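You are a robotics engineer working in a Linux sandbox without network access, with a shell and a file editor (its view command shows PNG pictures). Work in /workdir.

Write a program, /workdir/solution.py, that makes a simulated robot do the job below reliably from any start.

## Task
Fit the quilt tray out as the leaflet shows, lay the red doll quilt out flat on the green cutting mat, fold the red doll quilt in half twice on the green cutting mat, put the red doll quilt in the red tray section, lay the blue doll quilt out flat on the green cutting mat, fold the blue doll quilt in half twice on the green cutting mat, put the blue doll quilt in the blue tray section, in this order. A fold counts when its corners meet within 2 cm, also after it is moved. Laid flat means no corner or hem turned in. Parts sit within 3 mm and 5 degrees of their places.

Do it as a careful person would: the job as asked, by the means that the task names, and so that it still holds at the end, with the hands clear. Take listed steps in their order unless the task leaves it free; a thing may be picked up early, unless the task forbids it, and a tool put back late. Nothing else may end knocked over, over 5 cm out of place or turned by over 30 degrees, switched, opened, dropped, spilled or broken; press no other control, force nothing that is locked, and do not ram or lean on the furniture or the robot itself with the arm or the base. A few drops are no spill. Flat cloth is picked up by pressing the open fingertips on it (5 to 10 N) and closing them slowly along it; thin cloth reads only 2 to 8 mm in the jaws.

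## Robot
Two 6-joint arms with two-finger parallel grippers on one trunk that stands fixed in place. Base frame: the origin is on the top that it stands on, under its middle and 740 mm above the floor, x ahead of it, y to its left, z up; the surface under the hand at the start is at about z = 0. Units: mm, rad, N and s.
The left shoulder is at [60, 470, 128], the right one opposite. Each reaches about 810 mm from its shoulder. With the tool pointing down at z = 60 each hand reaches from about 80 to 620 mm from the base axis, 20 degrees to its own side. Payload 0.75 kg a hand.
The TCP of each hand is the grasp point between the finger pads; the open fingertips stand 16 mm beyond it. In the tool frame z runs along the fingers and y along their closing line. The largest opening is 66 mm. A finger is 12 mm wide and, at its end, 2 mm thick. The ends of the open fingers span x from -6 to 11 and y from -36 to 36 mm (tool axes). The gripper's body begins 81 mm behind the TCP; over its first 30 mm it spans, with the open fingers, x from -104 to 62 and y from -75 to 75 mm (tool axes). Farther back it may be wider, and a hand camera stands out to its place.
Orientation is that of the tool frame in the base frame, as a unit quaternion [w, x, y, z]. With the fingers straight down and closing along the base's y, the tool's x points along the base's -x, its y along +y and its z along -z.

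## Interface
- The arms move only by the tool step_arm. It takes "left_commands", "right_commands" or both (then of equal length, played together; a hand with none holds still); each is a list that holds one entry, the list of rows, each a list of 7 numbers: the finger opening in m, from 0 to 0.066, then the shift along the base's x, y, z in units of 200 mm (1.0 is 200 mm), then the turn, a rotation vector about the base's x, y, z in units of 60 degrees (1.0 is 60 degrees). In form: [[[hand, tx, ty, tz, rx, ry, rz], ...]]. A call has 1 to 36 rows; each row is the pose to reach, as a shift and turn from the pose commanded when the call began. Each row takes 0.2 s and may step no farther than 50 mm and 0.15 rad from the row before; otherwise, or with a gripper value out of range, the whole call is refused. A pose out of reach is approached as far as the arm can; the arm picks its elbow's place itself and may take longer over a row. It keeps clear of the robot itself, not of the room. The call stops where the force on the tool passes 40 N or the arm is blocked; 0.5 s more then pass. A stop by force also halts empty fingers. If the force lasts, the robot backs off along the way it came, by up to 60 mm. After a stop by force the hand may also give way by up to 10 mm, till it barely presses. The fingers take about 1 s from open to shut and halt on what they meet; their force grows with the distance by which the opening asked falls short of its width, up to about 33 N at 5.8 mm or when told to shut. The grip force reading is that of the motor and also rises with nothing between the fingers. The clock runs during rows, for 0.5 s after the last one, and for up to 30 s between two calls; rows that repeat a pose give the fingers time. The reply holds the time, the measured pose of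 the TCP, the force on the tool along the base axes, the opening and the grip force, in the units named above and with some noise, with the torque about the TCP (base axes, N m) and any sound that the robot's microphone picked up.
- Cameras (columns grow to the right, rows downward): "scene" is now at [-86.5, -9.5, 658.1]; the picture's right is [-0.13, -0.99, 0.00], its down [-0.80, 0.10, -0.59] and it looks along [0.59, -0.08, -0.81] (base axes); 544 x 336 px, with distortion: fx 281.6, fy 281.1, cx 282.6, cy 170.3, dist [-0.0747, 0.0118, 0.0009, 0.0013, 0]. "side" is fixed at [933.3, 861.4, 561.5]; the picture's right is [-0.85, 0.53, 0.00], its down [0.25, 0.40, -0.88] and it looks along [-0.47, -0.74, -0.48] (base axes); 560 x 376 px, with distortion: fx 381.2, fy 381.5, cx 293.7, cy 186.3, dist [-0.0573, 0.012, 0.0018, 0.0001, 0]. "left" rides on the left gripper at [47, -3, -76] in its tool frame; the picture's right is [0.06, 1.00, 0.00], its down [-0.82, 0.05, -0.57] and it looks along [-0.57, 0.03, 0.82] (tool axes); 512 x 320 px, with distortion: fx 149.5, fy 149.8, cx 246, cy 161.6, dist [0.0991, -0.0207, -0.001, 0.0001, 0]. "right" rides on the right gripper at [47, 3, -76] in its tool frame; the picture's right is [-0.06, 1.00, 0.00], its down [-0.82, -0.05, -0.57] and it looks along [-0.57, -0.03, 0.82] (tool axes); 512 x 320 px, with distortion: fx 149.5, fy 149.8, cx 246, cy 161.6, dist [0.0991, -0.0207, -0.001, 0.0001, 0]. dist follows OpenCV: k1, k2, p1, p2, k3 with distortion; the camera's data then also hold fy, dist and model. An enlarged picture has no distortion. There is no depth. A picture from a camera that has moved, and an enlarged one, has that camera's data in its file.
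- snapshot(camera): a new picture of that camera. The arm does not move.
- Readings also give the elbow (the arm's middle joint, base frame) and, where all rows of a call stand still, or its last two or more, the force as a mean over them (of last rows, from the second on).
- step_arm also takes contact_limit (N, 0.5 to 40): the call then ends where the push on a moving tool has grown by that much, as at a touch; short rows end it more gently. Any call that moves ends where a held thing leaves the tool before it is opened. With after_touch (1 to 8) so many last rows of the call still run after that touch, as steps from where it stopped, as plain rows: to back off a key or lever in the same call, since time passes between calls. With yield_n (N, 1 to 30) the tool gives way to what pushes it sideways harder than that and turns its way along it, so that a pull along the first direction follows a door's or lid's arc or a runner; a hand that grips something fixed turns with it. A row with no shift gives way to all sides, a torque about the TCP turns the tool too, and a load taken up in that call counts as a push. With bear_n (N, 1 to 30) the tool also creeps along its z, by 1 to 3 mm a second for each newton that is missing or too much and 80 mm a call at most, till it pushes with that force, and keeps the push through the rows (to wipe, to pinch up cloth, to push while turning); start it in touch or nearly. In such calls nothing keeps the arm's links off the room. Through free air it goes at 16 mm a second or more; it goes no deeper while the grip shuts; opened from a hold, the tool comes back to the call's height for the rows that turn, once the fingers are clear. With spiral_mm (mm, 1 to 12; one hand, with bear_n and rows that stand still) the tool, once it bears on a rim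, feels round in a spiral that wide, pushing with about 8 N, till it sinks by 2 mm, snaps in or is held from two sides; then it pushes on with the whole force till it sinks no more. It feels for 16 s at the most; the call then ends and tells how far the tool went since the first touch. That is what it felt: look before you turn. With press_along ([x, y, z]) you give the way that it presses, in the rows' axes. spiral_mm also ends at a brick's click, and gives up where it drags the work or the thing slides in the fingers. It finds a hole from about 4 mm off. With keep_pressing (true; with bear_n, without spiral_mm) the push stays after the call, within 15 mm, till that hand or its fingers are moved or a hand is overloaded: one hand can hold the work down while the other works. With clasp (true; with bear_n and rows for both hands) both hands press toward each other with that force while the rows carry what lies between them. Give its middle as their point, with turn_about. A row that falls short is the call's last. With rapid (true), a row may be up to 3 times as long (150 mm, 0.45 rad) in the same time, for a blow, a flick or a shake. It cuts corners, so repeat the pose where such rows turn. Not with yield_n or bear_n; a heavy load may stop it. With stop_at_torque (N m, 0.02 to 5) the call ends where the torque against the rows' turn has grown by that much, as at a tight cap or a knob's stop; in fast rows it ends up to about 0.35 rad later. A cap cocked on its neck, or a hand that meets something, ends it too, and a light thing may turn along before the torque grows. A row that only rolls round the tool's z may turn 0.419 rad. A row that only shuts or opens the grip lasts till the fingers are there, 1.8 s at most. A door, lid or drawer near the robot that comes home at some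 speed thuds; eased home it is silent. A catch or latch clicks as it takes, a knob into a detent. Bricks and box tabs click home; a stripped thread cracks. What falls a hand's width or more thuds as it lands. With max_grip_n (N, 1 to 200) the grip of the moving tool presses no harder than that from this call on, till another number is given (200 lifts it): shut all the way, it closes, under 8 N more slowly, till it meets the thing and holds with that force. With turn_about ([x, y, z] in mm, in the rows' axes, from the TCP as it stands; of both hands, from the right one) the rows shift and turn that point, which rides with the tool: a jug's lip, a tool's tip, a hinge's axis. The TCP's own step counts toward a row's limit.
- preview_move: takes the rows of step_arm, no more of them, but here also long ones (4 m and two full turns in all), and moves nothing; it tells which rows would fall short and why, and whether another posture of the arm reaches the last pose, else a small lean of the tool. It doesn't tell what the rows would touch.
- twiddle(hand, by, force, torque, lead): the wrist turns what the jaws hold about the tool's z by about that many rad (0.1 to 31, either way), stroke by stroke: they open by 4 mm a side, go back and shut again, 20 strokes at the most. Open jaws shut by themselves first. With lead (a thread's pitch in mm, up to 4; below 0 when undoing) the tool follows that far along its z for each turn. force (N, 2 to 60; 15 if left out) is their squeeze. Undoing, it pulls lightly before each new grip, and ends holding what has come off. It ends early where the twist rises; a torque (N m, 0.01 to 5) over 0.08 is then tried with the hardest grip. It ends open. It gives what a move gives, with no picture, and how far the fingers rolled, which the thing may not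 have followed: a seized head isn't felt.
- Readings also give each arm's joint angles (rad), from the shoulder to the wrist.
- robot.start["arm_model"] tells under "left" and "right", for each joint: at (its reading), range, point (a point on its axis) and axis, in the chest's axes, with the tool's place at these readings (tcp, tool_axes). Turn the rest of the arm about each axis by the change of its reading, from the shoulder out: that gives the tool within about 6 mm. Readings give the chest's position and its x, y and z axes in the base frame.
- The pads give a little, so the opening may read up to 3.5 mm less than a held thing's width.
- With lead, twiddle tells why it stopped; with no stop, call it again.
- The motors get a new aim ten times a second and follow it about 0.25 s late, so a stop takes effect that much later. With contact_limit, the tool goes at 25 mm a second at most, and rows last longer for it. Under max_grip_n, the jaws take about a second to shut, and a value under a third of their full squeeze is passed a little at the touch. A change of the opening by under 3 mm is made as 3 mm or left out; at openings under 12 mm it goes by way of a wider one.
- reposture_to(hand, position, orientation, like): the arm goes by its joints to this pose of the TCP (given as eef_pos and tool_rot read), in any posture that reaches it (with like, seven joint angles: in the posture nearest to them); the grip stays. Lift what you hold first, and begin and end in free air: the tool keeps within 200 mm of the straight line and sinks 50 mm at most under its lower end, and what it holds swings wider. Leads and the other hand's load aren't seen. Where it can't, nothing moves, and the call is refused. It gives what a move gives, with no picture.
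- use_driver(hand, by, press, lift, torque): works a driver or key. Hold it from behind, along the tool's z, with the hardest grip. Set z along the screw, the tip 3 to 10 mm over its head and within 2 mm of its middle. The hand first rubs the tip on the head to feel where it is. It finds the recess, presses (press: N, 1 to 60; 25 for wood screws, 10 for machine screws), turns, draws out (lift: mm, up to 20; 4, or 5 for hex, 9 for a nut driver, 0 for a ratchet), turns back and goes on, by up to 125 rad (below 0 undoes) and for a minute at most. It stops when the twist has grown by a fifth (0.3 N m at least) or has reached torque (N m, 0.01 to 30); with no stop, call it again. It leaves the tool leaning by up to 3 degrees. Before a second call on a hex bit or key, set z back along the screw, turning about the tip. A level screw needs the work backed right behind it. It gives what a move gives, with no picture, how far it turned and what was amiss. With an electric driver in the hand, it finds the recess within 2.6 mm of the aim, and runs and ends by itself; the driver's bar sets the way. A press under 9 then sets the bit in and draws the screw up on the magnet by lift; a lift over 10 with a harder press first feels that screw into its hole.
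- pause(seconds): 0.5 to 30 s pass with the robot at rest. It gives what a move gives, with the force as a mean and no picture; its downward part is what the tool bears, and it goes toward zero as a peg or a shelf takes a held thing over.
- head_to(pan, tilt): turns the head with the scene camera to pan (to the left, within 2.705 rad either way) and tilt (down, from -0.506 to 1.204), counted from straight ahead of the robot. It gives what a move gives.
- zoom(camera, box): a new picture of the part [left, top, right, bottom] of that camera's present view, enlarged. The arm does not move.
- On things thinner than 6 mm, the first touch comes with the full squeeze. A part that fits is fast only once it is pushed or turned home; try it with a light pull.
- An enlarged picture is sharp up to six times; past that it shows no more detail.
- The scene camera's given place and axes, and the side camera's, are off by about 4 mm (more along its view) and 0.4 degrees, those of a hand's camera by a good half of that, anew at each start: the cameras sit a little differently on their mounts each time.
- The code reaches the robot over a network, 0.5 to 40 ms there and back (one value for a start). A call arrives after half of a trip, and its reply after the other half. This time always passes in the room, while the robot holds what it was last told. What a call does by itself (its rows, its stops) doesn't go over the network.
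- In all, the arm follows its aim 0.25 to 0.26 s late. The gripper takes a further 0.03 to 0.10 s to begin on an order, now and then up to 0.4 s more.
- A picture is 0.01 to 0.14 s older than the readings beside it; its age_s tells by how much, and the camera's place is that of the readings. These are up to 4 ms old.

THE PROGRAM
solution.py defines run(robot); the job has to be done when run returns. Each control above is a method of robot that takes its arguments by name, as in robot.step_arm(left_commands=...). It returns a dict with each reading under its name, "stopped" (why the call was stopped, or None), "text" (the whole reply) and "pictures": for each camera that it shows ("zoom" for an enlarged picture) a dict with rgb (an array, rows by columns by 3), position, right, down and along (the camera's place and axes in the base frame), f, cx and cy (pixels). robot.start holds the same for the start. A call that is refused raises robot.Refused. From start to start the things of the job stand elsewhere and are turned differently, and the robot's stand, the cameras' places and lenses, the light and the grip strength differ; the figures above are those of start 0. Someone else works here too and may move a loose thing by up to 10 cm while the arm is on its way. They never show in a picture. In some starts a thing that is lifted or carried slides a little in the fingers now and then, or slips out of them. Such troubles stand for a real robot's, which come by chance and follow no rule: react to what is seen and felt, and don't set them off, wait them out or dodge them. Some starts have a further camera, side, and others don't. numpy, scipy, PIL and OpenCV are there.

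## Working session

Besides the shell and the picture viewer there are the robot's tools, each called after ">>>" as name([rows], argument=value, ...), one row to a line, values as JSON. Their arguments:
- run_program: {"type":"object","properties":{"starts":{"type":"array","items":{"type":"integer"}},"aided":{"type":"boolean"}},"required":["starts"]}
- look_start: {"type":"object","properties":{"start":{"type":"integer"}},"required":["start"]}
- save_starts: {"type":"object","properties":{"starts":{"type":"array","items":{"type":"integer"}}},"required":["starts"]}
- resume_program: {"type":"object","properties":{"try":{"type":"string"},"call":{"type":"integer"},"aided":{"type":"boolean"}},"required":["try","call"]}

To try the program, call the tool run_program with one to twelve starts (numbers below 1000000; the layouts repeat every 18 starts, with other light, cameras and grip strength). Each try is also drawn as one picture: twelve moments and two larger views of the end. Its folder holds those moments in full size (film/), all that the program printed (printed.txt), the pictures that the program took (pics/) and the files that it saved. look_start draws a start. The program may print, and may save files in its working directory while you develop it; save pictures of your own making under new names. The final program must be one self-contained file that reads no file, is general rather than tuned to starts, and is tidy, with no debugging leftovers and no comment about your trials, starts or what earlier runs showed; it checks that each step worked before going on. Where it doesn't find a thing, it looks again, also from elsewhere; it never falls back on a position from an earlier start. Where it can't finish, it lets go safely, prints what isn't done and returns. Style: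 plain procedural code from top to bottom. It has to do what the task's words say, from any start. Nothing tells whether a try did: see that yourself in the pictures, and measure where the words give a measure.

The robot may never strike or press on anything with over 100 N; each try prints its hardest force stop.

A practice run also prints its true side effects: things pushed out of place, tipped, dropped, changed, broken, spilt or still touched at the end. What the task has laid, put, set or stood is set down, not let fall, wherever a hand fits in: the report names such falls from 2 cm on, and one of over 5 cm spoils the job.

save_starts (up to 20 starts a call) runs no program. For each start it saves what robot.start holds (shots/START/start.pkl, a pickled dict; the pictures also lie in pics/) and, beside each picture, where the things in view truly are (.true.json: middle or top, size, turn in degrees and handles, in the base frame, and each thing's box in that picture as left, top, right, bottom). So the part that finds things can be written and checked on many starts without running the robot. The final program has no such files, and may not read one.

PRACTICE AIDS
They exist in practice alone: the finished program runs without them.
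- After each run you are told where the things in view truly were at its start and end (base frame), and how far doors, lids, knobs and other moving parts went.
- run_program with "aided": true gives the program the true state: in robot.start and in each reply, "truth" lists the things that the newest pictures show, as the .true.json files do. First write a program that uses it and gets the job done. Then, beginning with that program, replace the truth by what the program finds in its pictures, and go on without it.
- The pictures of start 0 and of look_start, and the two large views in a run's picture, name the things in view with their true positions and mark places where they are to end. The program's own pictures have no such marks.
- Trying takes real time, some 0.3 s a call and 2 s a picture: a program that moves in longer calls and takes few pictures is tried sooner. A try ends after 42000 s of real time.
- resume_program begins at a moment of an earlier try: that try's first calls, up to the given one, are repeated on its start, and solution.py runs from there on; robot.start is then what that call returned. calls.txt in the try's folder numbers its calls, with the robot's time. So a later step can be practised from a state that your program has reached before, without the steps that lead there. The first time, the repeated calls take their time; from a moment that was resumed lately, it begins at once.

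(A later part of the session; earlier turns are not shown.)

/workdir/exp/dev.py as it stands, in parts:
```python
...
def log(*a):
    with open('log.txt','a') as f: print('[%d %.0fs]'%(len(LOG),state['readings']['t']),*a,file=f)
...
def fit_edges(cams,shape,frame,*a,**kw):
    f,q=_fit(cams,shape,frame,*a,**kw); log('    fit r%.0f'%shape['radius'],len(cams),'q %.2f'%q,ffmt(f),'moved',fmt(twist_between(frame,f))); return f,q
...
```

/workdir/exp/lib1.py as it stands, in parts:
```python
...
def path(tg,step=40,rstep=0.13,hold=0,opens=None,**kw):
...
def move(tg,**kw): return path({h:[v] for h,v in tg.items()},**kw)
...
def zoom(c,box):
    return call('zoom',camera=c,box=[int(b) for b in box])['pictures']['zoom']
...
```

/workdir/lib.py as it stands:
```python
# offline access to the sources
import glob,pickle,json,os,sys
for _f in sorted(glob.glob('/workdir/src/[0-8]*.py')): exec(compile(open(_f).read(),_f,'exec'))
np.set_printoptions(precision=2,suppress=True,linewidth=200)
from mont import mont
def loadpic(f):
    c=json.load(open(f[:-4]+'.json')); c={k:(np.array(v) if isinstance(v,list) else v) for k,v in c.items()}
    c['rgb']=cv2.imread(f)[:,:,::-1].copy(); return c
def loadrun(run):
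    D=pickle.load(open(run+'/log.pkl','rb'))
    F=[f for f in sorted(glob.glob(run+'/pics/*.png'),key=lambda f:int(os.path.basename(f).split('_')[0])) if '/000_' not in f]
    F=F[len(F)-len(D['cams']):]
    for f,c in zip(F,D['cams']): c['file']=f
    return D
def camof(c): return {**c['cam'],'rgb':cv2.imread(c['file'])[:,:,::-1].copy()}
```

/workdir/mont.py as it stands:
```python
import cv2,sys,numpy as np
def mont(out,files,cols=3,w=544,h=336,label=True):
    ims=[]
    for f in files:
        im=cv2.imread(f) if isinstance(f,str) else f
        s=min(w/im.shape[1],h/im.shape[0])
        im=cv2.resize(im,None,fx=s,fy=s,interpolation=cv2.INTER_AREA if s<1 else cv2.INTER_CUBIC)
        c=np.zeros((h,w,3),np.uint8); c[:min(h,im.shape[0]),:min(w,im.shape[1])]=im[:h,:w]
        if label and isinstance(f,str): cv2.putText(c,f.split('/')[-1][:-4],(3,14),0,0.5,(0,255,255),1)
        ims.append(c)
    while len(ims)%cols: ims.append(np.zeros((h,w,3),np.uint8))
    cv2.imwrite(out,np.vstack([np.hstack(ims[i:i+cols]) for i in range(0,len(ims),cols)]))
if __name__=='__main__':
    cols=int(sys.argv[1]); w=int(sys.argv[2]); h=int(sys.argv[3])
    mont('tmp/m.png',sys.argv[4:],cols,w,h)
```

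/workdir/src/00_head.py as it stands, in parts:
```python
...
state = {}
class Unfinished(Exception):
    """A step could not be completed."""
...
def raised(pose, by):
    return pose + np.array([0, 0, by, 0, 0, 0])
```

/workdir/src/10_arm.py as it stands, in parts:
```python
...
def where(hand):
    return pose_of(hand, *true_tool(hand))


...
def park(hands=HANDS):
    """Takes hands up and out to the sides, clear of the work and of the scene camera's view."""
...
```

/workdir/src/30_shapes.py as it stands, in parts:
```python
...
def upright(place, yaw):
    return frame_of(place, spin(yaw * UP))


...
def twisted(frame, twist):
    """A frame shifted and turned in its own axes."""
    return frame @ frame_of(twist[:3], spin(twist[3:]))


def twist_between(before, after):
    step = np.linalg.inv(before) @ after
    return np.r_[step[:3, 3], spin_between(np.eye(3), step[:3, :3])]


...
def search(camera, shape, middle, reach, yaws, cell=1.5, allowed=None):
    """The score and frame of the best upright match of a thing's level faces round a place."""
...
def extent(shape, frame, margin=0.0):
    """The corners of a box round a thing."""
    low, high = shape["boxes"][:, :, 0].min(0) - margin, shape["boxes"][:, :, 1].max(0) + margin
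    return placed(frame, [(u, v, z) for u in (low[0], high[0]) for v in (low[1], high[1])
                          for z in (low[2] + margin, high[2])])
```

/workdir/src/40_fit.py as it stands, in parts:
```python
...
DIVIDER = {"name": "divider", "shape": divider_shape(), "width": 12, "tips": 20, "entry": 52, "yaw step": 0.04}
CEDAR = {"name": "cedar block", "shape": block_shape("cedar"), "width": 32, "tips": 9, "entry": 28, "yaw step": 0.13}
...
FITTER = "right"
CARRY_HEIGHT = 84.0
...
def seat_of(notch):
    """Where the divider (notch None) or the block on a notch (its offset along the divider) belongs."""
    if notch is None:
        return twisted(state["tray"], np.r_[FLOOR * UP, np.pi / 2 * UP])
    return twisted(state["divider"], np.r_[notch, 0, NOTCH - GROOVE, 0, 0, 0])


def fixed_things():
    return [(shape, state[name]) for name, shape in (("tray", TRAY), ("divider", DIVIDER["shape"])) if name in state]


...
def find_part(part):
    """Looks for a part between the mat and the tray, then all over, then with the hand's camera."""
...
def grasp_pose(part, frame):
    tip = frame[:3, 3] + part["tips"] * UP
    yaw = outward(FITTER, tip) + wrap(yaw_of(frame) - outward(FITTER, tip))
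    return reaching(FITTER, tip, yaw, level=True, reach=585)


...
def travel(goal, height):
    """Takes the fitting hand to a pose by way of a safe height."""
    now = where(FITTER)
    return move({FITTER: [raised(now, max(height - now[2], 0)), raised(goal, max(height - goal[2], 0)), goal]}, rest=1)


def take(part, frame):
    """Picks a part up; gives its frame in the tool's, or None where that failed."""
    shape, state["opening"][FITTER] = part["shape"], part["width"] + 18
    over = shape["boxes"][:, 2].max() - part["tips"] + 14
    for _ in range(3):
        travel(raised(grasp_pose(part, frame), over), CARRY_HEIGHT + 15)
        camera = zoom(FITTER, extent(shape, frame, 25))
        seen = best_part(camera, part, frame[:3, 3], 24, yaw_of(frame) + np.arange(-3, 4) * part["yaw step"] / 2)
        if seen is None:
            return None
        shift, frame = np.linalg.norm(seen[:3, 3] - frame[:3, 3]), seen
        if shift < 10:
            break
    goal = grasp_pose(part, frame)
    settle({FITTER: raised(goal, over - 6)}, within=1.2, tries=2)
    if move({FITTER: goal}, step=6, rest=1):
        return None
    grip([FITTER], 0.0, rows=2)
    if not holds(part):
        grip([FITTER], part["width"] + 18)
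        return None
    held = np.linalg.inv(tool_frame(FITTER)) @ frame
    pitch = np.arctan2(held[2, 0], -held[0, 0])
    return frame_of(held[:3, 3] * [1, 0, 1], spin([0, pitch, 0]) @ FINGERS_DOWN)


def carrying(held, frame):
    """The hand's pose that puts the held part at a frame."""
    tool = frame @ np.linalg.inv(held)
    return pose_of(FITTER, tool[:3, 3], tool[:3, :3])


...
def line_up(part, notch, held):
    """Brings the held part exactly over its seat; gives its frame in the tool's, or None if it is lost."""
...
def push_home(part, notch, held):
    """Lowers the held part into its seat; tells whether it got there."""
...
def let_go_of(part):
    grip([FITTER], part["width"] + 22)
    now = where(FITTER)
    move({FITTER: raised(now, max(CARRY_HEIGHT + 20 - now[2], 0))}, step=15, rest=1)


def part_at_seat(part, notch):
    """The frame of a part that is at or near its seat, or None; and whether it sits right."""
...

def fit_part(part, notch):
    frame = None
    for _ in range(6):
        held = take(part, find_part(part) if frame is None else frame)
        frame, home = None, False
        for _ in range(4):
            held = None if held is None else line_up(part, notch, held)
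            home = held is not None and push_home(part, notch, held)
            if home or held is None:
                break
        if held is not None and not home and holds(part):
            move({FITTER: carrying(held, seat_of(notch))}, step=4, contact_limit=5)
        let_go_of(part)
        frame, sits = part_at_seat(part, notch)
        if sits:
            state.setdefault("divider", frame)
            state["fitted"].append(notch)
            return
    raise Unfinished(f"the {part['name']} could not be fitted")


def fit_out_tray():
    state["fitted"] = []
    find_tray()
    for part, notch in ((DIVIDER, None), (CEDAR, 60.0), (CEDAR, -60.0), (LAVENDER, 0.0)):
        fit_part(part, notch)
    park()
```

```bash
cd /workdir && cat > tmp/v.py <<'E'
import sys; sys.path.insert(0,'/workdir')
from lib import *
from tfit import draw
ims=[]
for run,ns in (('runs/011_start32',(121,)),('runs/011_start27',(35,130,141))):
  D=loadrun(run)
  for c in D['cams']:
    if c['n'] in ns:
        cam=camof(c); print(c['n'],c['name'],cam['rgb'].shape,cam['mat colour'],cam['position'],cam['along'],cam['f'],[ (t['name'],t['centre']) for t in c['truth'] if 'block' in t['name'] or 'divider' in t['name']] if c['truth'] else '')
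        ims.append(cam['rgb'][:,:,::-1].copy())
mont('tmp/m.png',ims,2,512,320)
E
python3 tmp/v.py; grep -n 'push_home \.\.\.' -A4 runs/011_start2[0138]/log.txt | grep -B1 -A2 spiral | cut -c20-220;  sed -n '/fit_part ... lav/,$p' runs/011_start27/log.txt | grep -v ' pic \|fit r' | cut -c1-200 | head -40
```

```text
121 right (320, 512, 3) [-0.3  -0.09  5.06] [ 544.   -249.21  139.99] [ 0.04  0.57 -0.82] 319.8 [('tray divider', [378.0, -370.0, 34.0]), ('cedar block', [381.0, -311.0, 54.0]), ('lavender block', [480.0, -196.0, 24.0]), ('cedar block', [540.0, -196.0, 24.0])]
35 right (320, 512, 3) [-0.43  0.03  5.08] [ 259.46 -220.55  164.74] [ 0.57 -0.06 -0.82] 190.6 [('tray divider', [306.0, -229.0, 36.0]), ('cedar block', [436.0, -234.0, 24.0]), ('lavender block', [496.0, -236.0, 24.0]), ('cedar block', [556.0, -238.0, 24.0])]
130 right (320, 512, 3) [-0.43  0.03  5.08] [ 551.97 -279.88  141.89] [ 0.05  0.57 -0.82] 306.6 [('tray divider', [379.0, -418.0, 34.0]), ('cedar block', [382.0, -358.0, 54.0]), ('lavender block', [496.0, -237.0, 24.0]), ('cedar block', [556.0, -238.0, 24.0])]
141 right (320, 512, 3) [-0.43  0.03  5.08] [ 554.94 -284.36  139.11] [ 0.03  0.57 -0.82] 315.4 [('tray divider', [379.0, -418.0, 34.0]), ('cedar block', [382.0, -358.0, 54.0]), ('lavender block', [496.0, -237.0, 24.0]), ('cedar block', [556.0, -238.0, 24.0])]
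g.txt-713-[192 254s]   move right (386.6 -423.5 41.4 | 88.6 0.1 0.4) err (-0.8 -0.5 14.8 | 0.3 -0.0 0.1) F [-0.3, 0.5, -0.8] gap 31.2 stopped in row 9 (right hand): the force on the tool changed by as 
g.txt-714-[193 257s]   hold right {'bear_n': 10, 'spiral_mm': 3} (386.6 -423.8 44.7 | 88.9 -0.9 0.6) F [2.7, 1.0, 5.6] gap 31.2 30.1 stopped in row 3 (right hand): it sank and bears again, or is held f
g.txt-715-[194 258s]   hold right {'bear_n': 12} (386.8 -423.8 44.4 | 89.0 -0.3 0.7) F [-6.1, 0.7, 18.1] gap 31.2 29.6 
g.txt-716-[194 258s] push_home -> True

g.txt-576-[164 210s]   move right (361.5 -425.0 43.7 | 89.6 -0.3 -0.5) err (-1.4 -0.1 13.6 | 0.1 -0.4 0.3) F [-2.9, 0.6, -2.0] gap 30.8 stopped in row 9 (right hand): the force on the tool changed by a
g.txt-577-[165 227s]   hold right {'bear_n': 10, 'spiral_mm': 3} (361.0 -425.2 45.0 | 89.4 0.4 -0.2) F [8.7, 3.2, 8.3] gap 30.8 33.2 
g.txt-578-[166 229s]   hold right {'bear_n': 12} (360.9 -425.2 44.9 | 89.6 0.7 -0.1) F [2.1, 3.0, 15.7] gap 30.8 33.1 
g.txt-579-[166 229s] push_home -> True

g.txt-666-[168 230s]   move right (365.3 -349.2 46.2 | 87.8 -0.8 1.0) err (-0.0 -0.6 13.6 | 0.2 -0.1 -0.0) F [-0.1, -0.6, 1.7] gap 31.1 stopped in row 10 (right hand): the force on the tool changed by 
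g.txt-667-[169 247s]   hold right {'bear_n': 10, 'spiral_mm': 3} (363.6 -350.8 51.8 | 88.9 -0.5 2.0) F [3.1, 3.2, 10.5] gap 31.1 33.3 
g.txt-668-[170 248s]   move right (365.3 -349.2 46.2 | 87.8 -0.8 1.0) err (-0.3 -1.2 5.6 | 0.6 0.4 0.4) F [4.7, 1.5, 3.4] gap 31.1 stopped in row 3 (right hand): the force on the tool changed by as muc
g.txt-669-[170 248s] push_home -> False

g.txt-454-[137 180s]   move right (384.7 -355.6 41.6 | 88.9 -0.0 0.8) err (-0.6 -0.1 14.7 | 0.2 -0.2 0.0) F [-1.8, 0.5, -0.5] gap 31.4 stopped in row 9 (right hand): the force on the tool changed by as
g.txt-455-[138 198s]   hold right {'bear_n': 10, 'spiral_mm': 3} (385.6 -355.4 43.8 | 89.0 0.1 1.1) F [0.1, 2.3, 7.5] gap 31.3 20.7 
g.txt-456-[139 199s]   hold right {'bear_n': 12} (385.7 -355.5 43.7 | 89.0 0.1 1.1) F [-4.4, 1.0, 18.4] gap 31.4 21.3 
g.txt-457-[139 199s] push_home -> True
[209 302s] fit_part ... lavender block 0.0
[209 302s] find_part ... lavender block
[210 302s] find_part -> [495.8 -234.6 7.2 | yaw 88.2 tilt -0.0 -0.0]
[210 302s] take ... lavender block
[211 306s]   move right (495.8 -234.6 53.2 | 88.2 0.0 0.0) err (3.0 -0.1 -3.3 | -0.1 0.3 -0.4) F [2.3, 1.3, 3.5] gap 50.0 
[214 312s]   settle right 2 calls (495.5 -234.7 46.7 | 87.8 0.0 0.0) err (0.3 0.2 0.1 | -0.2 0.2 0.1)
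[215 314s]   move right (495.5 -234.7 15.7 | 87.8 0.0 0.0) err (-1.0 -0.3 -0.3 | 0.1 -0.2 -0.1) F [0.5, 0.8, 2.6] gap 50.0 
[216 315s]   hold right {} (494.5 -234.9 14.8 | 88.3 -0.1 -0.3) F [5.3, 2.1, 7.9] gap 31.1 32.9 
[216 315s] take -> [-0.3 -0.0 8.1 | yaw 180.0 tilt -0.3 0.0]
[216 315s] line_up ... lavender block 0.0
[217 318s]   move right (379.8 -419.0 79.0 | 87.6 -0.4 -0.3) err (0.5 0.0 5.1 | -0.4 -0.1 0.4) F [8.4, 2.4, -0.5] gap 31.1 
[224 327s]   settle right 3 calls (379.9 -419.6 72.4 | 87.3 -0.6 -0.2) err (-0.1 0.6 -0.5 | -0.0 0.1 0.1)
[228 327s] line_up -> [-0.5 0.4 8.3 | yaw 179.8 tilt -0.1 0.1]
[228 327s] push_home ... lavender block 0.0
[229 331s]   move right (380.0 -419.3 42.8 | 87.2 -0.6 -0.2) err (-0.4 0.1 15.0 | 0.2 0.1 -0.1) F [1.6, -0.3, 1.4] gap 31.1 stopped in row 9 (right hand): the force on the tool changed by as much as w
[230 340s]   hold right {'bear_n': 10, 'spiral_mm': 3} (380.9 -420.0 51.7 | 87.2 -0.9 -1.7) F [1.4, 0.6, 3.1] gap 31.1 33.0 stopped in row 3 (right hand): it sank and bears again, or is held from two 
[231 341s]   move right (380.0 -419.3 42.8 | 87.2 -0.6 -0.2) err (1.0 -0.3 8.9 | 0.1 -0.1 -0.5) F [-3.7, -0.4, -0.6] gap 31.1 stopped in row 4 (right hand): the force on the tool changed by as much as
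[231 341s] push_home -> False
[231 341s] line_up ... lavender block 0.0
[232 342s]   move right (380.0 -419.3 78.8 | 87.2 -0.6 -0.2) err (0.8 -0.9 2.4 | -0.0 0.2 0.2) F [4.7, 0.6, -1.5] gap 31.1 
[237 345s]   move right (380.4 -419.5 73.3 | 86.9 0.0 15.5) err (1.2 0.5 1.8 | -0.6 0.4 -0.1) F [1.5, -0.2, 3.0] gap 31.1 
[240 354s]   settle right 4 calls (380.4 -419.5 73.3 | 86.9 0.0 15.5) err (-1.2 -0.2 -1.2 | 0.0 -0.3 0.1)
[247 363s]   settle right 3 calls (379.6 -415.7 75.3 | 87.0 -0.0 16.6) err (0.1 0.2 0.4 | -0.1 -0.1 -0.0)
[252 368s]   settle right 1 calls (380.1 -415.4 73.8 | 86.8 -0.0 17.6) err (0.0 0.1 -0.8 | 0.0 0.0 0.0)
[257 372s]   settle right 1 calls (379.7 -415.2 75.0 | 86.9 -0.1 16.8) err (-0.1 -0.0 -0.2 | 0.2 -0.1 -0.0)
[262 376s]   settle right 1 calls (380.6 -415.6 73.9 | 86.8 -0.2 17.4) err (0.4 -0.2 0.3 | 0.0 0.1 -0.0)
[262 376s] line_up -> [6.7 0.5 7.5 | yaw 179.7 tilt 17.4 0.5]
[262 376s] push_home ... lavender block 0.0
[263 379s]   move right (380.6 -415.6 43.9 | 86.8 -0.2 17.4) err (0.3 0.6 2.6 | -0.2 0.1 0.1) F [0.4, -0.4, 6.8] gap 31.1 
[264 380s]   hold right {'bear_n': 12} (381.2 -414.9 45.6 | 86.5 0.2 17.5) F [-2.9, -2.1, 18.7] gap 31.1 33.2 
[264 380s] push_home -> True
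[265 381s]   hold right {} (379.5 -413.8 39.9 | 86.6 -0.2 17.3) F [-0.5, -0.6, 3.5] gap 54.2 0.0 
[266 383s]   move right (379.5 -413.8 104.0 | 86.6 -0.2 17.3) err (2.1 0.2 1.6 | 0.2 -0.2 0.2) F [1.6, -0.1, -6.0] gap 54.2 
[266 383s] part_at_seat ... lavender block 0.0
[270 383s] part_at_seat -> [380.0 -418.3 36.4 | yaw 87.2 tilt 0.4 -0.4] True
[270 383s] fit_part -> None
[271 388s]   move right (250.0 -490.0 200.0 | 0.0 0.0 0.0) err (0.7 -0.1 3.1 | 0.2 -0.1 -1.4) F [0.2, 0.4, -4.7] gap 54.2 
```

View /workdir/tmp/m.png

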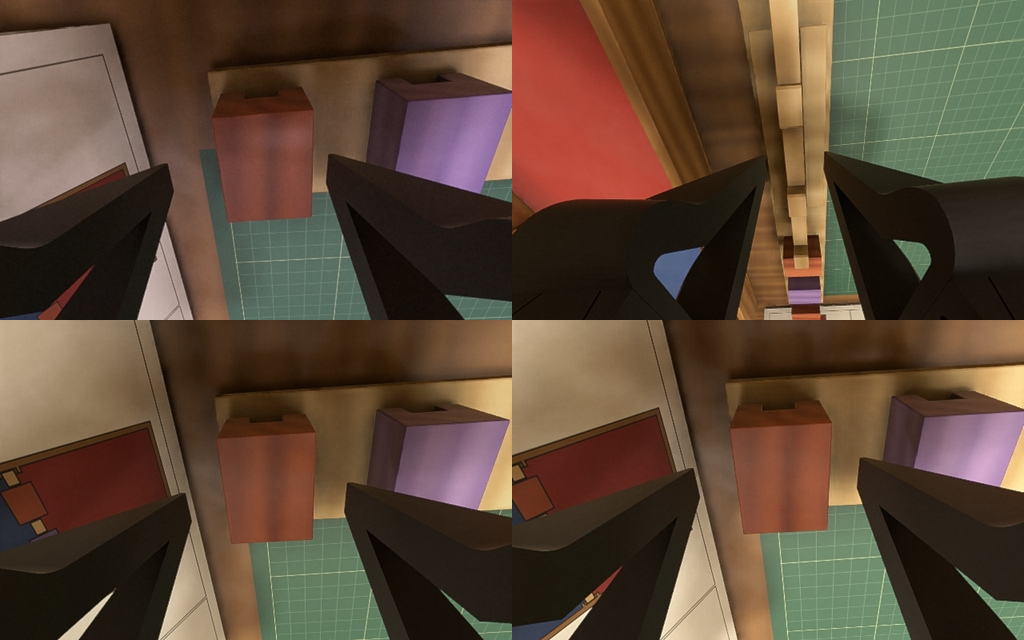

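```bash
cd /workdir && cat > tmp/v.py <<'E'
import sys,re; sys.path.insert(0,'/workdir')
from lib import *
import lib
for run in sorted(glob.glob('runs/011_*')):
  D=loadrun(run); L=open(run+'/log.txt').read().split('\n'); out=[]
  for i,l in enumerate(L):
    m=re.search(r'find_part -> \[(\S+) (\S+) (\S+) \| yaw (\S+)',l)
    if not m: continue
    x,y,z,yaw=map(float,m.groups()); part=DIVIDER if 'divider' in L[i+1] else CEDAR
    k=next(int(re.search(r'pic (\d+)',q).group(1)) for q in L[i:] if 'pic' in q)
    cam=camof(D['cams'][k]); f0=upright([x,y,z],np.radians(yaw))
    res=[]
    for du,dv in ((0,0),(3,0),(0,3),(-3,-3)):
        f,q=fit_edges([cam],part['shape'],twisted(f0,np.array([du,dv,0,0,0,0.])),[4,4,2,.01,.01,.08],(),5.0); res.append((q,twist_between(f0,f)[:3]))
    b=max(res,key=lambda r:r[0])
    out.append('%.2f/%.2f%s'%(res[0][0],b[0],b[1].round(1)))
  print(run[9:],*out[:7])
E
python3 tmp/v.py; grep -A8 'take \.\.\.' runs/011_start30/log.txt | grep -B6 'take -> None' | cut -c1-150;  grep 'find_part ->' runs/011_start30/log.txt
```

```text
start20 0.89/0.89[ 0.2 -0.  -0.3] 0.67/0.67[0.7 1.  0.9] 0.68/0.68[ 0.5  1.9 -1.2] 0.71/0.71[ 0.5  0.6 -0.8]
start21 0.76/0.78[ 0.5 -0.1  0.2] 0.62/0.62[0.4 1.1 0.9] 0.57/0.57[ 0.3  1.3 -1. ] 0.59/0.59[ 0.3  0.9 -0. ]
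start23 0.81/0.81[0.1 0.3 0.8] 0.70/0.70[0.6 0.9 0.4] 0.61/0.61[-0.4 -2.4 -3.5] 0.67/0.67[ 0.2  0.1 -0.8]
start25 0.78/0.78[0.2 0.2 0.9] 0.57/0.57[ 0.6 -0.  -0.4] 0.58/0.58[-0.6 -2.  -3.6] 0.51/0.51[ 0.5  0.1 -0.7]
start26 0.77/0.80[ 0.8 -0.2  0.8] 0.70/0.70[ 0.1 -0.   0.2] 0.63/0.63[-0.9  0.7 -0.7] 0.69/0.69[ 0.1  0.  -0.1]
start27 0.84/0.84[0.8 0.4 0.5] 0.85/0.85[ 0.9  0.3 -0.4] 0.80/0.80[ 0.7 -0.1 -0.1] 0.81/0.81[ 1.5 -0.3 -0.8] 0.63/0.63[ 0.3  0.2 -0.3] 0.53/0.53[-0.3  1.4 -0.8] 0.58/0.58[-1.2  1.9 -1.2]
start28 0.76/0.77[-1.1 -0.   0.1] 0.67/0.67[ 0.2  1.1 -0. ] 0.67/0.69[ 0.2  1.5 -1.3] 0.74/0.74[ 0.1  1.  -0.5]
start29 0.81/0.81[-0.1  0.2  0.5] 0.66/0.66[ 0.1  0.9 -0.1] 0.63/0.63[-0.   1.3 -0.3] 0.67/0.67[ 0.  -0.  -0.7]
start30 0.84/0.85[ 0.2 -0.1 -0.5] 0.79/0.81[-0.3  0.   0.6] 0.70/0.70[ 0.2  0.  -0.2] 0.74/0.74[1.  1.2 0. ] 0.75/0.75[0.3 0.1 0.1]
start32 0.79/0.79[ 0.2  0.5 -0. ] 0.59/0.59[1.  0.9 0.3] 0.49/0.49[ 0.2  1.3 -0.5] 0.56/0.56[-0.4  1.3 -1. ] 0.55/0.55[-0.4  1.5 -1.3] 0.45/0.45[-0.3  1.3 -1.1] 0.52/0.52[-0.2  1.5 -1.1]
[33 46s] take ... divider
[34 53s]   move right (292.7 -201.7 77.4 | -0.0 0.0 0.0) err (1.2 0.6 -5.5 | -0.3 0.0 -0.7) F [-1.7, -1.4, 1.5] gap 29.9 
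[35 53s]   pic 18 right
[35 53s] take -> None
[33 46s] find_part -> [292.7 -201.7 7.4 | yaw -0.0 tilt 0.0 -0.2]
[42 56s] find_part -> [292.6 -202.0 7.2 | yaw -0.2 tilt -0.0 -0.2]
[89 114s] find_part -> [422.8 -204.3 7.6 | yaw 90.2 tilt -0.0 -0.0]
[114 139s] find_part -> [543.6 -202.6 7.0 | yaw 90.3 tilt -0.1 -0.1]
[141 172s] find_part -> [482.7 -203.4 7.3 | yaw 90.6 tilt -0.1 0.0]
```

```bash
cd /workdir && python3 - <<'E'
p='src/40_fit.py'; s=open(p).read()
a=s.index("    for _ in range(3):\n        travel(raised(grasp_pose"); b=s.index("    goal = grasp_pose(part, frame)\n")
s=s[:a]+'''    travel(raised(grasp_pose(part, frame), over), CARRY_HEIGHT + 15)
    frame, share = fit_edges([zoom(FITTER, extent(shape, frame, 25))], shape, frame,
                             [4, 4, 1.5, 0.01, 0.01, 0.08], fixed_things(), 5.0)
    if share < 0.35:
        return None
'''+s[b:]
a=s.index("def fit_part"); b=s.index("def fit_out_tray")
s=s[:a]+'''def fit_part(part, notch):
    frame = None
    for _ in range(7):
        held = take(part, find_part(part) if frame is None else frame)
        frame = None
        if held is None:
            travel(raised(where(FITTER), 1), CARRY_HEIGHT + 20)
            park()
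            continue
        for _ in range(4):
            held = line_up(part, notch, held)
            if held is None or push_home(part, notch, held):
                break
        else:
            move({FITTER: carrying(held, seat_of(notch))}, step=4, contact_limit=5)
        let_go_of(part)
        frame, sits = part_at_seat(part, notch)
        if sits:
            state.setdefault("divider", frame)
            state["fitted"].append(notch)
            return
    raise Unfinished(f"the {part['name']} could not be fitted")


'''+s[b:]
s=s.replace('''            travel(raised(where(FITTER), 1), CARRY_HEIGHT + 20)
''','')
open(p,'w').write(s)
E
cat exp/lib1.py | head -120; cat exp/e4.py exp/e5.py; ls runs
```

```text
import numpy as np, time, pickle, cv2
from scipy.spatial.transform import Rotation as Rot
np.set_printoptions(precision=1,suppress=True,linewidth=200)
S={}
LOG=[]
LINES=[]
SH={'left':np.array([60,470,128.]),'right':np.array([60,-470,128.])}
def log(*a):
    with open('log.txt','a') as f: print('[%d %.0fs]'%(len(LOG),S['t']),*a,file=f)
def call(name,**kw):
    t=time.time()
    r=getattr(S['robot'],name)(**kw)
    for k,v in r.items():
        if k not in('pictures',): S[k]=v
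    LOG.append(dict(name=name,kw=kw,wall=time.time()-t,cmd=dict(S['cmd']),r={k:(v if k!='pictures' else {c:{a:b for a,b in p.items() if a!='rgb'} for c,p in v.items()}) for k,v in r.items()}))
    return r
def init(robot):
    S['robot']=robot
    S.update({k:v for k,v in robot.start.items()})
    S['open']={h:(66. if S[h+'_finger_gap']>60 else 0.) for h in SH}
    S['cmd']={h:pose(h) for h in SH}
    S['w0']=time.time()
    S['id']=S['pictures']['scene']['f'] if 'scene' in S['pictures'] else 0
def save():
    pickle.dump(LOG,open('log.pkl','wb')); print('wall',time.time()-S['w0'],time.ctime(S['w0']))
def pose(h):
    q=S[h+'_tool_rot']
    return np.array(S[h+'_eef_pos'],float),Rot.from_quat([q[1],q[2],q[3],q[0]]).as_matrix()
DOWN=np.diag([-1.,1,-1])
def orient(yaw,tilt=0,tdir=None):
    if tdir is None: tdir=yaw
    a=np.radians(tdir)
    ax=np.array([np.sin(a),-np.cos(a),0])
    return Rot.from_rotvec(ax*np.radians(tilt)).as_matrix()@Rot.from_euler('z',yaw,degrees=True).as_matrix()@DOWN
def az(h,p):
    return np.degrees(np.arctan2(p[1]-SH[h][1],p[0]-SH[h][0]))
def reach(h,p,yaw=None,mint=0,lim=575):
    a=az(h,p)
    for t in range(mint,91,1):
        R=orient(a if yaw is None else yaw,t,a)
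        if np.linalg.norm(np.array(p)-200*R[:,2]-SH[h])<lim: break
    return np.array(p,float),R
def path(tg,step=40,rstep=0.13,hold=0,opens=None,**kw):
    # tg: hand -> list of (p,R)
    K=max(len(v) for v in tg.values())
    rows={h:[] for h in tg}
    cur={h:S['cmd'][h] for h in tg}
    for k in range(K):
        d={};N=1
        for h,v in tg.items():
            p,R=v[min(k,len(v)-1)]
            p0,R0=cur[h]
            p=p0 if p is None else np.array(p,float); R=R0 if R is None else R
            d[h]=(p-p0,Rot.from_matrix(R@R0.T).as_rotvec())
            N=max(N,int(np.ceil(np.linalg.norm(d[h][0])/step)),int(np.ceil(np.linalg.norm(d[h][1])/rstep)))
        for h in tg:
            p0,R0=cur[h]
            rows[h]+=[(p0+d[h][0]*(i+1)/N,Rot.from_rotvec(d[h][1]*(i+1)/N).as_matrix()@R0) for i in range(N)]
            cur[h]=rows[h][-1]
    for h in tg: rows[h]+=[cur[h]]*hold
    n=len(rows[h])
    for i in range(0,n,36):
        cm={}
        for h in tg:
            p0,R0=S['cmd'][h]
            cm[h+'_commands']=[[[float(x) for x in [(S['open'][h] if opens is None else opens[min(i+j,len(opens)-1)])/1000,*((p-p0)/200),*(Rot.from_matrix(R@R0.T).as_rotvec()/np.radians(60))]] for j,(p,R) in enumerate(rows[h][i:i+36])]]
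            S['cmd'][h]=rows[h][i:i+36][-1]
        r=call('step_arm',**cm,**kw)
        if r['stopped']:
            for h in tg: S['cmd'][h]=(pose(h)[0],S['cmd'][h][1])
            break
    for h in tg:
        if opens is not None: S['open'][h]=opens[-1]
        p0,R0=pose(h);p,R=cur[h]
        log(h,'wall=%.1f'%LOG[-1]['wall'],'at',p0,'err',p0-p,np.degrees(Rot.from_matrix(R0@R.T).as_rotvec()),'F',S[h+'_wrist_force'],'gap',S[h+'_finger_gap'],S[h+'_gripper_force'],(r['stopped'] or '')[:100])
    return r
def move(tg,**kw): return path({h:[v] for h,v in tg.items()},**kw)
def rel(dd,**kw):
    return move({h:(S['cmd'][h][0]+np.array(d,float),None) for h,d in dd.items()},**kw)
def grip(hs,o,hold=1,**kw):
    for h in hs: S['open'][h]=o
    return rel({h:(0,0,0) for h in hs},hold=hold,**kw)
def snap(c):
    return call('snapshot',camera=c)['pictures'][c]
def zoom(c,box):
    return call('zoom',camera=c,box=[int(b) for b in box])['pictures']['zoom']
def proj(c,P):
    P=np.asarray(P,float); d=P-c['position']; z=d@c['along']; x=d@c['right']/z; y=d@c['down']/z
    if 'dist' in c:
        k1,k2,p1,p2,_=c['dist']; r=x*x+y*y; s=1+k1*r+k2*r*r
        x,y=x*s+2*p1*x*y+p2*(r+2*x*x),y*s+p1*(r+2*y*y)+2*p2*x*y
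    return np.stack([c['f']*x+c['cx'],c.get('fy',c['f'])*y+c['cy']],-1)
def truth(name):
    return [t for t in S['truth'] if t['name']==name]
def look(name,cams=('scene',),r=190):
    out=None
    for cn in cams:
        c=snap(cn)
        q=truth(name)
        if not q: continue
        q=q[0]; out=q
        if cn in('scene','side'):
            m=np.array(q['centre']); u=proj(c,m); s=r*c['f']/((m-c['position'])@c['along'])
            H,W=c['rgb'].shape[:2]
            zoom(cn,[max(0,u[0]-s),max(0,u[1]-s),min(W,u[0]+s),min(H,u[1]+s)])
    if out:
        C=np.array(out['own_corners']); log(name,'corners',C.tolist(),'sides',np.linalg.norm(C-np.roll(C,-1,0),axis=1),'open',out['lies_open'],'top',out['top_z'],{k:v for k,v in out.items() if k not in('name','centre','corners','own_corners','lies_open','top_z','box')})
        return C
def run(robot):
    init(robot)
    snap('scene'); mat=np.array(truth('green cutting mat')[0]['top'])
    tr=np.array(truth('oak quilt tray')[0]['centre']); dv=np.array(truth('tray divider')[0]['centre'])
    h='right'
    for p,yaw in ((dv+[0,0,110],0),(dv+[0,-70,60],60),(dv+[0,-70,60],90),(dv+[160,-50,60],90),(dv+[190,0,70],90),(dv+[190,0,70],0),(tr+[0,70,80],0),(tr+[0,60,70],90)):
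        move({h:reach(h,p,yaw)})
        zoom(h,[60,0,440,235])
        zoom(h,[170,60,330,160])
    move({h:(tr+[0,0,80],orient(90))})
    for ax in (2,0,1):
        for d in [-2]*8+[2]*14+[-1]*14:
            v=np.zeros(3);v[ax]=d*(1 if ax==2 else 0.7)
            rel({h:v},hold=0)
    grip([h],0); zoom(h,[200,100,300,162])
    grip([h],20); zoom(h,[200,100,300,162])
    save()
def main():
    calibrate()
    log('mat',state['mat'],state['scene error']*[1,1,1,57,57,57])
    rng=np.random.default_rng(1)
    zoom('scene',square_around(state['mat'],260))
    for h in HANDS:
        for k in range(4):
            p=at_height(state['mat'][:2]+[rng.uniform(-150,100),SIDE[h]*rng.uniform(0,100)],rng.uniform(85,130))
            g=reaching(h,p,outward(h,p)+rng.uniform(-1,1))
            if k==0: move({h:raised(g,60)})
            move({h:g}); settle({h:g},0.7,5)
            fit=fit_grid(snapshot(h),true_tool(h)[0])
            log('CHECK',h,None if fit is None else fmt(fit[0]),'settled',fmt(where(h)-g))
        p=at_height(state['mat'][:2]+[0,SIDE[h]*60],40); g=reaching(h,p,outward(h,p))
        move({h:g}); state['opening'][h]=40; move({h:raised(g,-30)})
        hold_still([h],6,bear_n=7); log('TOUCH',h,fmt(where(h)),state['readings']['text'][:300])
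        hold_still([h],6,bear_n=7); log('TOUCH2',h,fmt(where(h)))
        state['opening'][h]=66
        park([h])
    g={h:reaching(h,at_height(state['mat'][:2]+[-50,100 if h=="left" else -90],40),-SIDE[h]*0.2) for h in HANDS}
    move({h:[raised(g[h],100),g[h],raised(g[h],-30)] for h in HANDS if h=='left' or 1})
    hold_still(HANDS,6,bear_n=7); log('BOTH',state['readings']['text'][:300])
    park()
    log('cmp',[ (t['name'],t.get('centre',t.get('top'))) for t in truth('green cutting mat')])
run=guarded(main)
002_start0
003_start0
004_start0
004_start1
005_start0
005_start12
005_start14
005_start15
005_start19
005_start2
005_start22
005_start24
005_start3
005_start31
005_start7
005_start9
006_start0
006_start2
007_start0
007_start1
007_start10
007_start11
007_start2
007_start3
007_start4
007_start5
007_start6
007_start7
007_start8
007_start9
008_start12
008_start13
008_start15
008_start17
008_start2
008_start3
008_start4
008_start9
009_start4
010_start4
011_start20
011_start21
011_start23
011_start25
011_start26
011_start27
011_start28
011_start29
011_start30
011_start32
```

```bash
cd /workdir && cat exp/e2.py exp/e3.py | head -70; grep corners runs/004_start0/log.txt runs/004_start1/log.txt runs/003_start0/log.txt 2>/dev/null | cut -c1-260; ls runs/004_start0/pics | head -50 | tr '\n' ' '
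```

```text
def pinch(h,p,yaw,op=50,press=8):
    S['open'][h]=op
    _,R=reach(h,[p[0],p[1],20],yaw)
    move({h:([p[0],p[1],130],R)})
    move({h:([p[0],p[1],45],R)})
    move({h:([p[0],p[1],18-press],R)},step=10)
    snap(h)
    rel({h:(0,0,0)},hold=7,opens=list(np.linspace(op,0,7)))
    snap(h)
def run(robot):
    init(robot)
    name='red doll quilt' if S['id']<285 else 'blue doll quilt'
    move({'right':([300,-400,250],None)})
    C=look(name)
    h='left'
    if name[0]=='r':
        pinch(h,C[2]+[-15,12,0],-50)
    else:
        pinch(h,C[2]+[-18,0,0],-20)
    rel({h:(0,0,100)},step=25)
    look(name,('scene','side','left'))
    move({h:reach(h,[400,200,300],mint=30)})
    move({h:reach(h,[330,0,430],mint=60)})
    look(name,('scene','side','left'),260)
    move({'right':reach('right',[230,-170,200],mint=60)})
    snap('right')
    move({'right':([300,-400,250],DOWN)})
    path({h:[reach(h,[330,-60,400],mint=50),reach(h,[330,0,250],mint=30),reach(h,[330,110,120],mint=0),reach(h,[330,200,30],mint=0)]},step=25)
    look(name,('scene','side','left'),260)
    grip([h],66)
    path({h:[([330,200,150],None),([300,420,200],DOWN)]})
    look(name,('scene','side'),260)
    save()
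def run(robot):
    init(robot)
    rng=np.random.default_rng(5)
    snap('scene'); mat=np.array(truth('green cutting mat')[0]['top'])
    park={'left':([250,420,220],orient(-20)),'right':([250,-470,220],orient(0))}
    move(park)
    c=snap('scene'); 
    tr=np.array(truth('oak quilt tray')[0]['centre']); dv=np.array(truth('tray divider')[0]['centre'])
    for m,r in ((mat,230),(tr,230),(dv+[90,0,0],200)):
        u=proj(c,m); s=r*c['f']/((m-c['position'])@c['along'])
        zoom('scene',[u[0]-s,u[1]-s*.8,u[0]+s,u[1]+s*.8])
    for h,sg in (('left',1),('right',-1)):
        for k in range(14):
            p=mat+[rng.uniform(-150,100),sg*rng.uniform(-20,140),rng.uniform(110,200)]
            if k>9: p[2]=60; p[1]=mat[1]+sg*rng.uniform(0,60)
            yaw=az(h,p)+rng.uniform(-70,70)
            p,R=reach(h,p,yaw,mint=int(rng.choice([0,0,20])))
            if k==0: move({h:(p*[1,1,0]+[0,0,220],R)})
            move({h:(p,R)})
            snap(h)
        rel({h:(0,0,150)})
        move({h:park[h]})
    h='right'
    for p,yaw in ((tr+[-40,0,120],0),(tr+[0,60,80],0),(tr+[0,-60,80],0),(tr+[0,0,100],90),(tr+[0,0,100],-90),(dv+[0,0,100],0),(dv+[130,0,70],0),(dv+[190,0,70],0)):
        move({h:reach(h,p,yaw)})
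        zoom(h,[60,0,440,235])
        zoom(h,[170,60,330,160])
        snap(h)
    save()
runs/004_start0/log.txt:[3 1s] red doll quilt corners [[296.0, 264.0, 3.0], [377.0, 326.0, 10.0], [418.0, 199.0, 22.0], [221.0, 178.0, 3.0]] sides [102.2 134.  199.  114.1] open 0.35 top 68.0 {}
runs/004_start0/log.txt:[15 15s] red doll quilt corners [[297.0, 265.0, 3.0], [378.0, 330.0, 8.0], [412.0, 200.0, 104.0], [219.0, 173.0, 3.0]] sides [104.  165.1 219.5 120.6] open 0.33 top 110.0 {}
runs/004_start0/log.txt:[22 18s] red doll quilt corners [[321.0, -76.0, 33.0], [359.0, 36.0, 176.0], [332.0, -2.0, 440.0], [342.0, 57.0, 167.0]] sides [185.6 268.1 279.5 190. ] open 0.19 top 440.0 {}
runs/004_start0/log.txt:[31 30s] red doll quilt corners [[336.0, -40.0, 3.0], [351.0, 81.0, 3.0], [340.0, 190.0, 35.0], [420.0, -1.0, 3.0]] sides [121.9 114.1 209.5  92.6] open 0.51 top 42.0 {}
runs/004_start0/log.txt:[37 34s] red doll quilt corners [[336.0, -41.0, 3.0], [350.0, 81.0, 3.0], [313.0, 253.0, 3.0], [421.0, 0.0, 3.0]] sides [122.8 175.9 275.1  94.4] open 0.54 top 43.0 {}
runs/004_start1/log.txt:[3 1s] blue doll quilt corners [[460.0, 265.0, 3.0], [576.0, 327.0, 3.0], [668.0, 245.0, 9.0], [546.0, 264.0, 74.0]] sides [131.5 123.4 139.5 111.5] open 0.28 top 74.0 {}
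runs/004_start1/log.txt:[15 16s] blue doll quilt corners [[460.0, 265.0, 3.0], [576.0, 327.0, 3.0], [652.0, 243.0, 80.0], [563.0, 246.0, 67.0]] sides [131.5 137.   90.  122.7] open 0.29 top 80.0 {}
runs/004_start1/log.txt:[22 20s] blue doll quilt corners [[330.0, 3.0, 3.0], [385.0, 66.0, 157.0], [338.0, -9.0, 415.0], [296.0, -68.0, 133.0]] sides [175.2 272.8 291.2 152. ] open 0.12 top 415.0 {}
runs/004_start1/log.txt:[31 31s] blue doll quilt corners [[326.0, 12.0, 3.0], [402.0, 93.0, 10.0], [332.0, 198.0, 21.0], [297.0, -1.0, 15.0]] sides [111.3 126.7 202.1  34. ] open 0.36 top 41.0 {}
runs/004_start1/log.txt:[37 35s] blue doll quilt corners [[329.0, 29.0, 3.0], [408.0, 105.0, 9.0], [312.0, 244.0, 8.0], [299.0, 16.0, 15.0]] sides [109.8 168.9 228.5  34.8] open 0.41 top 40.0 {}
000_left.json 000_left.png 000_right.json 000_right.png 000_scene.json 000_scene.png 000_side.json 000_side.png 002_scene.json 002_scene.png 003_zoom.json 003_zoom.png 007_left.json 007_left.png 010_left.json 010_left.png 012_scene.json 012_scene.png 013_zoom.json 013_zoom.png 014_side.json 014_side.png 015_zoom.json 015_zoom.png 016_left.json 016_left.png 019_scene.json 019_scene.png 020_zoom.json 020_zoom.png 021_side.json 021_side.png 022_zoom.json 022_zoom.png 023_left.json 023_left.png 025_right.json 025_right.png 030_scene.json 030_scene.png 031_zoom.json 031_zoom.png 032_side.json 032_side.png 033_zoom.json 033_zoom.png 034_left.json 034_left.png 037_scene.json 037_scene.png 
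```

View /workdir/runs/004_start0/film.png

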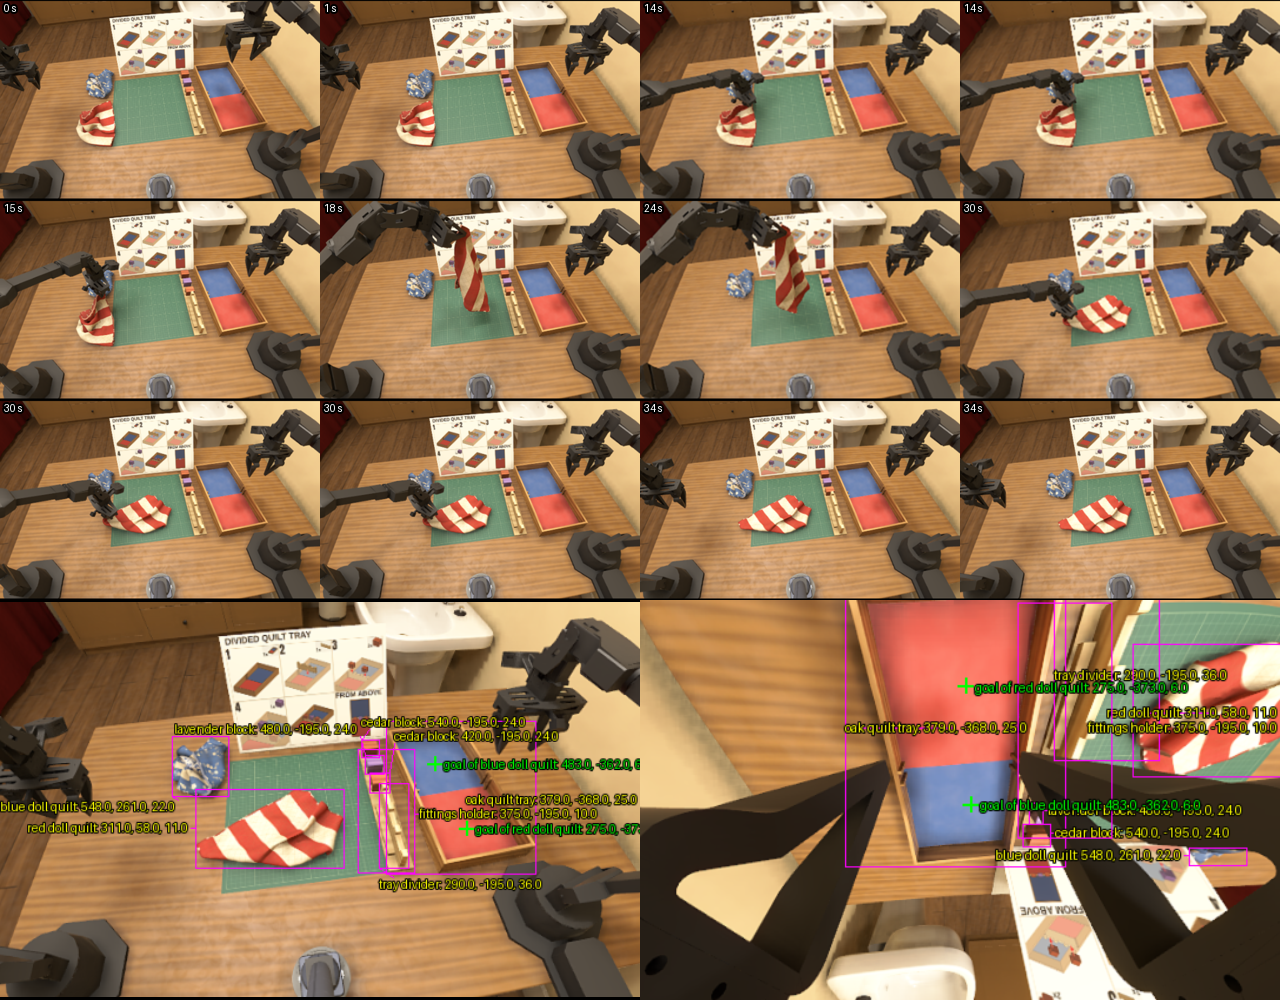

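```bash
cd /workdir && grep -B3 -A1 BOTH runs/00[78]_start2/log.txt | cut -c1-330; grep -A3 'TOUCH left' runs/008_start2/log.txt | cut -c1-400 | head; python3 mont.py 3 560 400 runs/004_start0/pics/003_zoom.png runs/004_start0/pics/010_left.png runs/004_start0/pics/020_zoom.png runs/004_start0/pics/038_zoom.png runs/004_start1/pics/003_zoom.png runs/004_start1/pics/038_zoom.png
```

```text
runs/007_start2/log.txt-[99 126s]   move right (319.0 -143.2 10.0 | 11.5 0.0 0.0) err (-1.1 -4.9 -5.0 | -0.5 -0.4 -0.8) F [0.1, 0.7, 3.6] gap 66.1 
runs/007_start2/log.txt-[100 128s]   hold left {'bear_n': 7} (319.7 48.6 7.2 | -11.6 -0.3 0.9) F [-1.3, 2.4, 9.4] gap 65.4 0.0 
runs/007_start2/log.txt-[100 128s]   hold right {'bear_n': 7} (318.4 -147.8 4.2 | 11.7 -0.3 -0.6) F [0.1, -0.3, 7.2] gap 65.7 0.0 
runs/007_start2/log.txt:[100 128s] BOTH t: 128.2
runs/007_start2/log.txt-left_eef_pos: [336.5, 49.7, 15.0]
```

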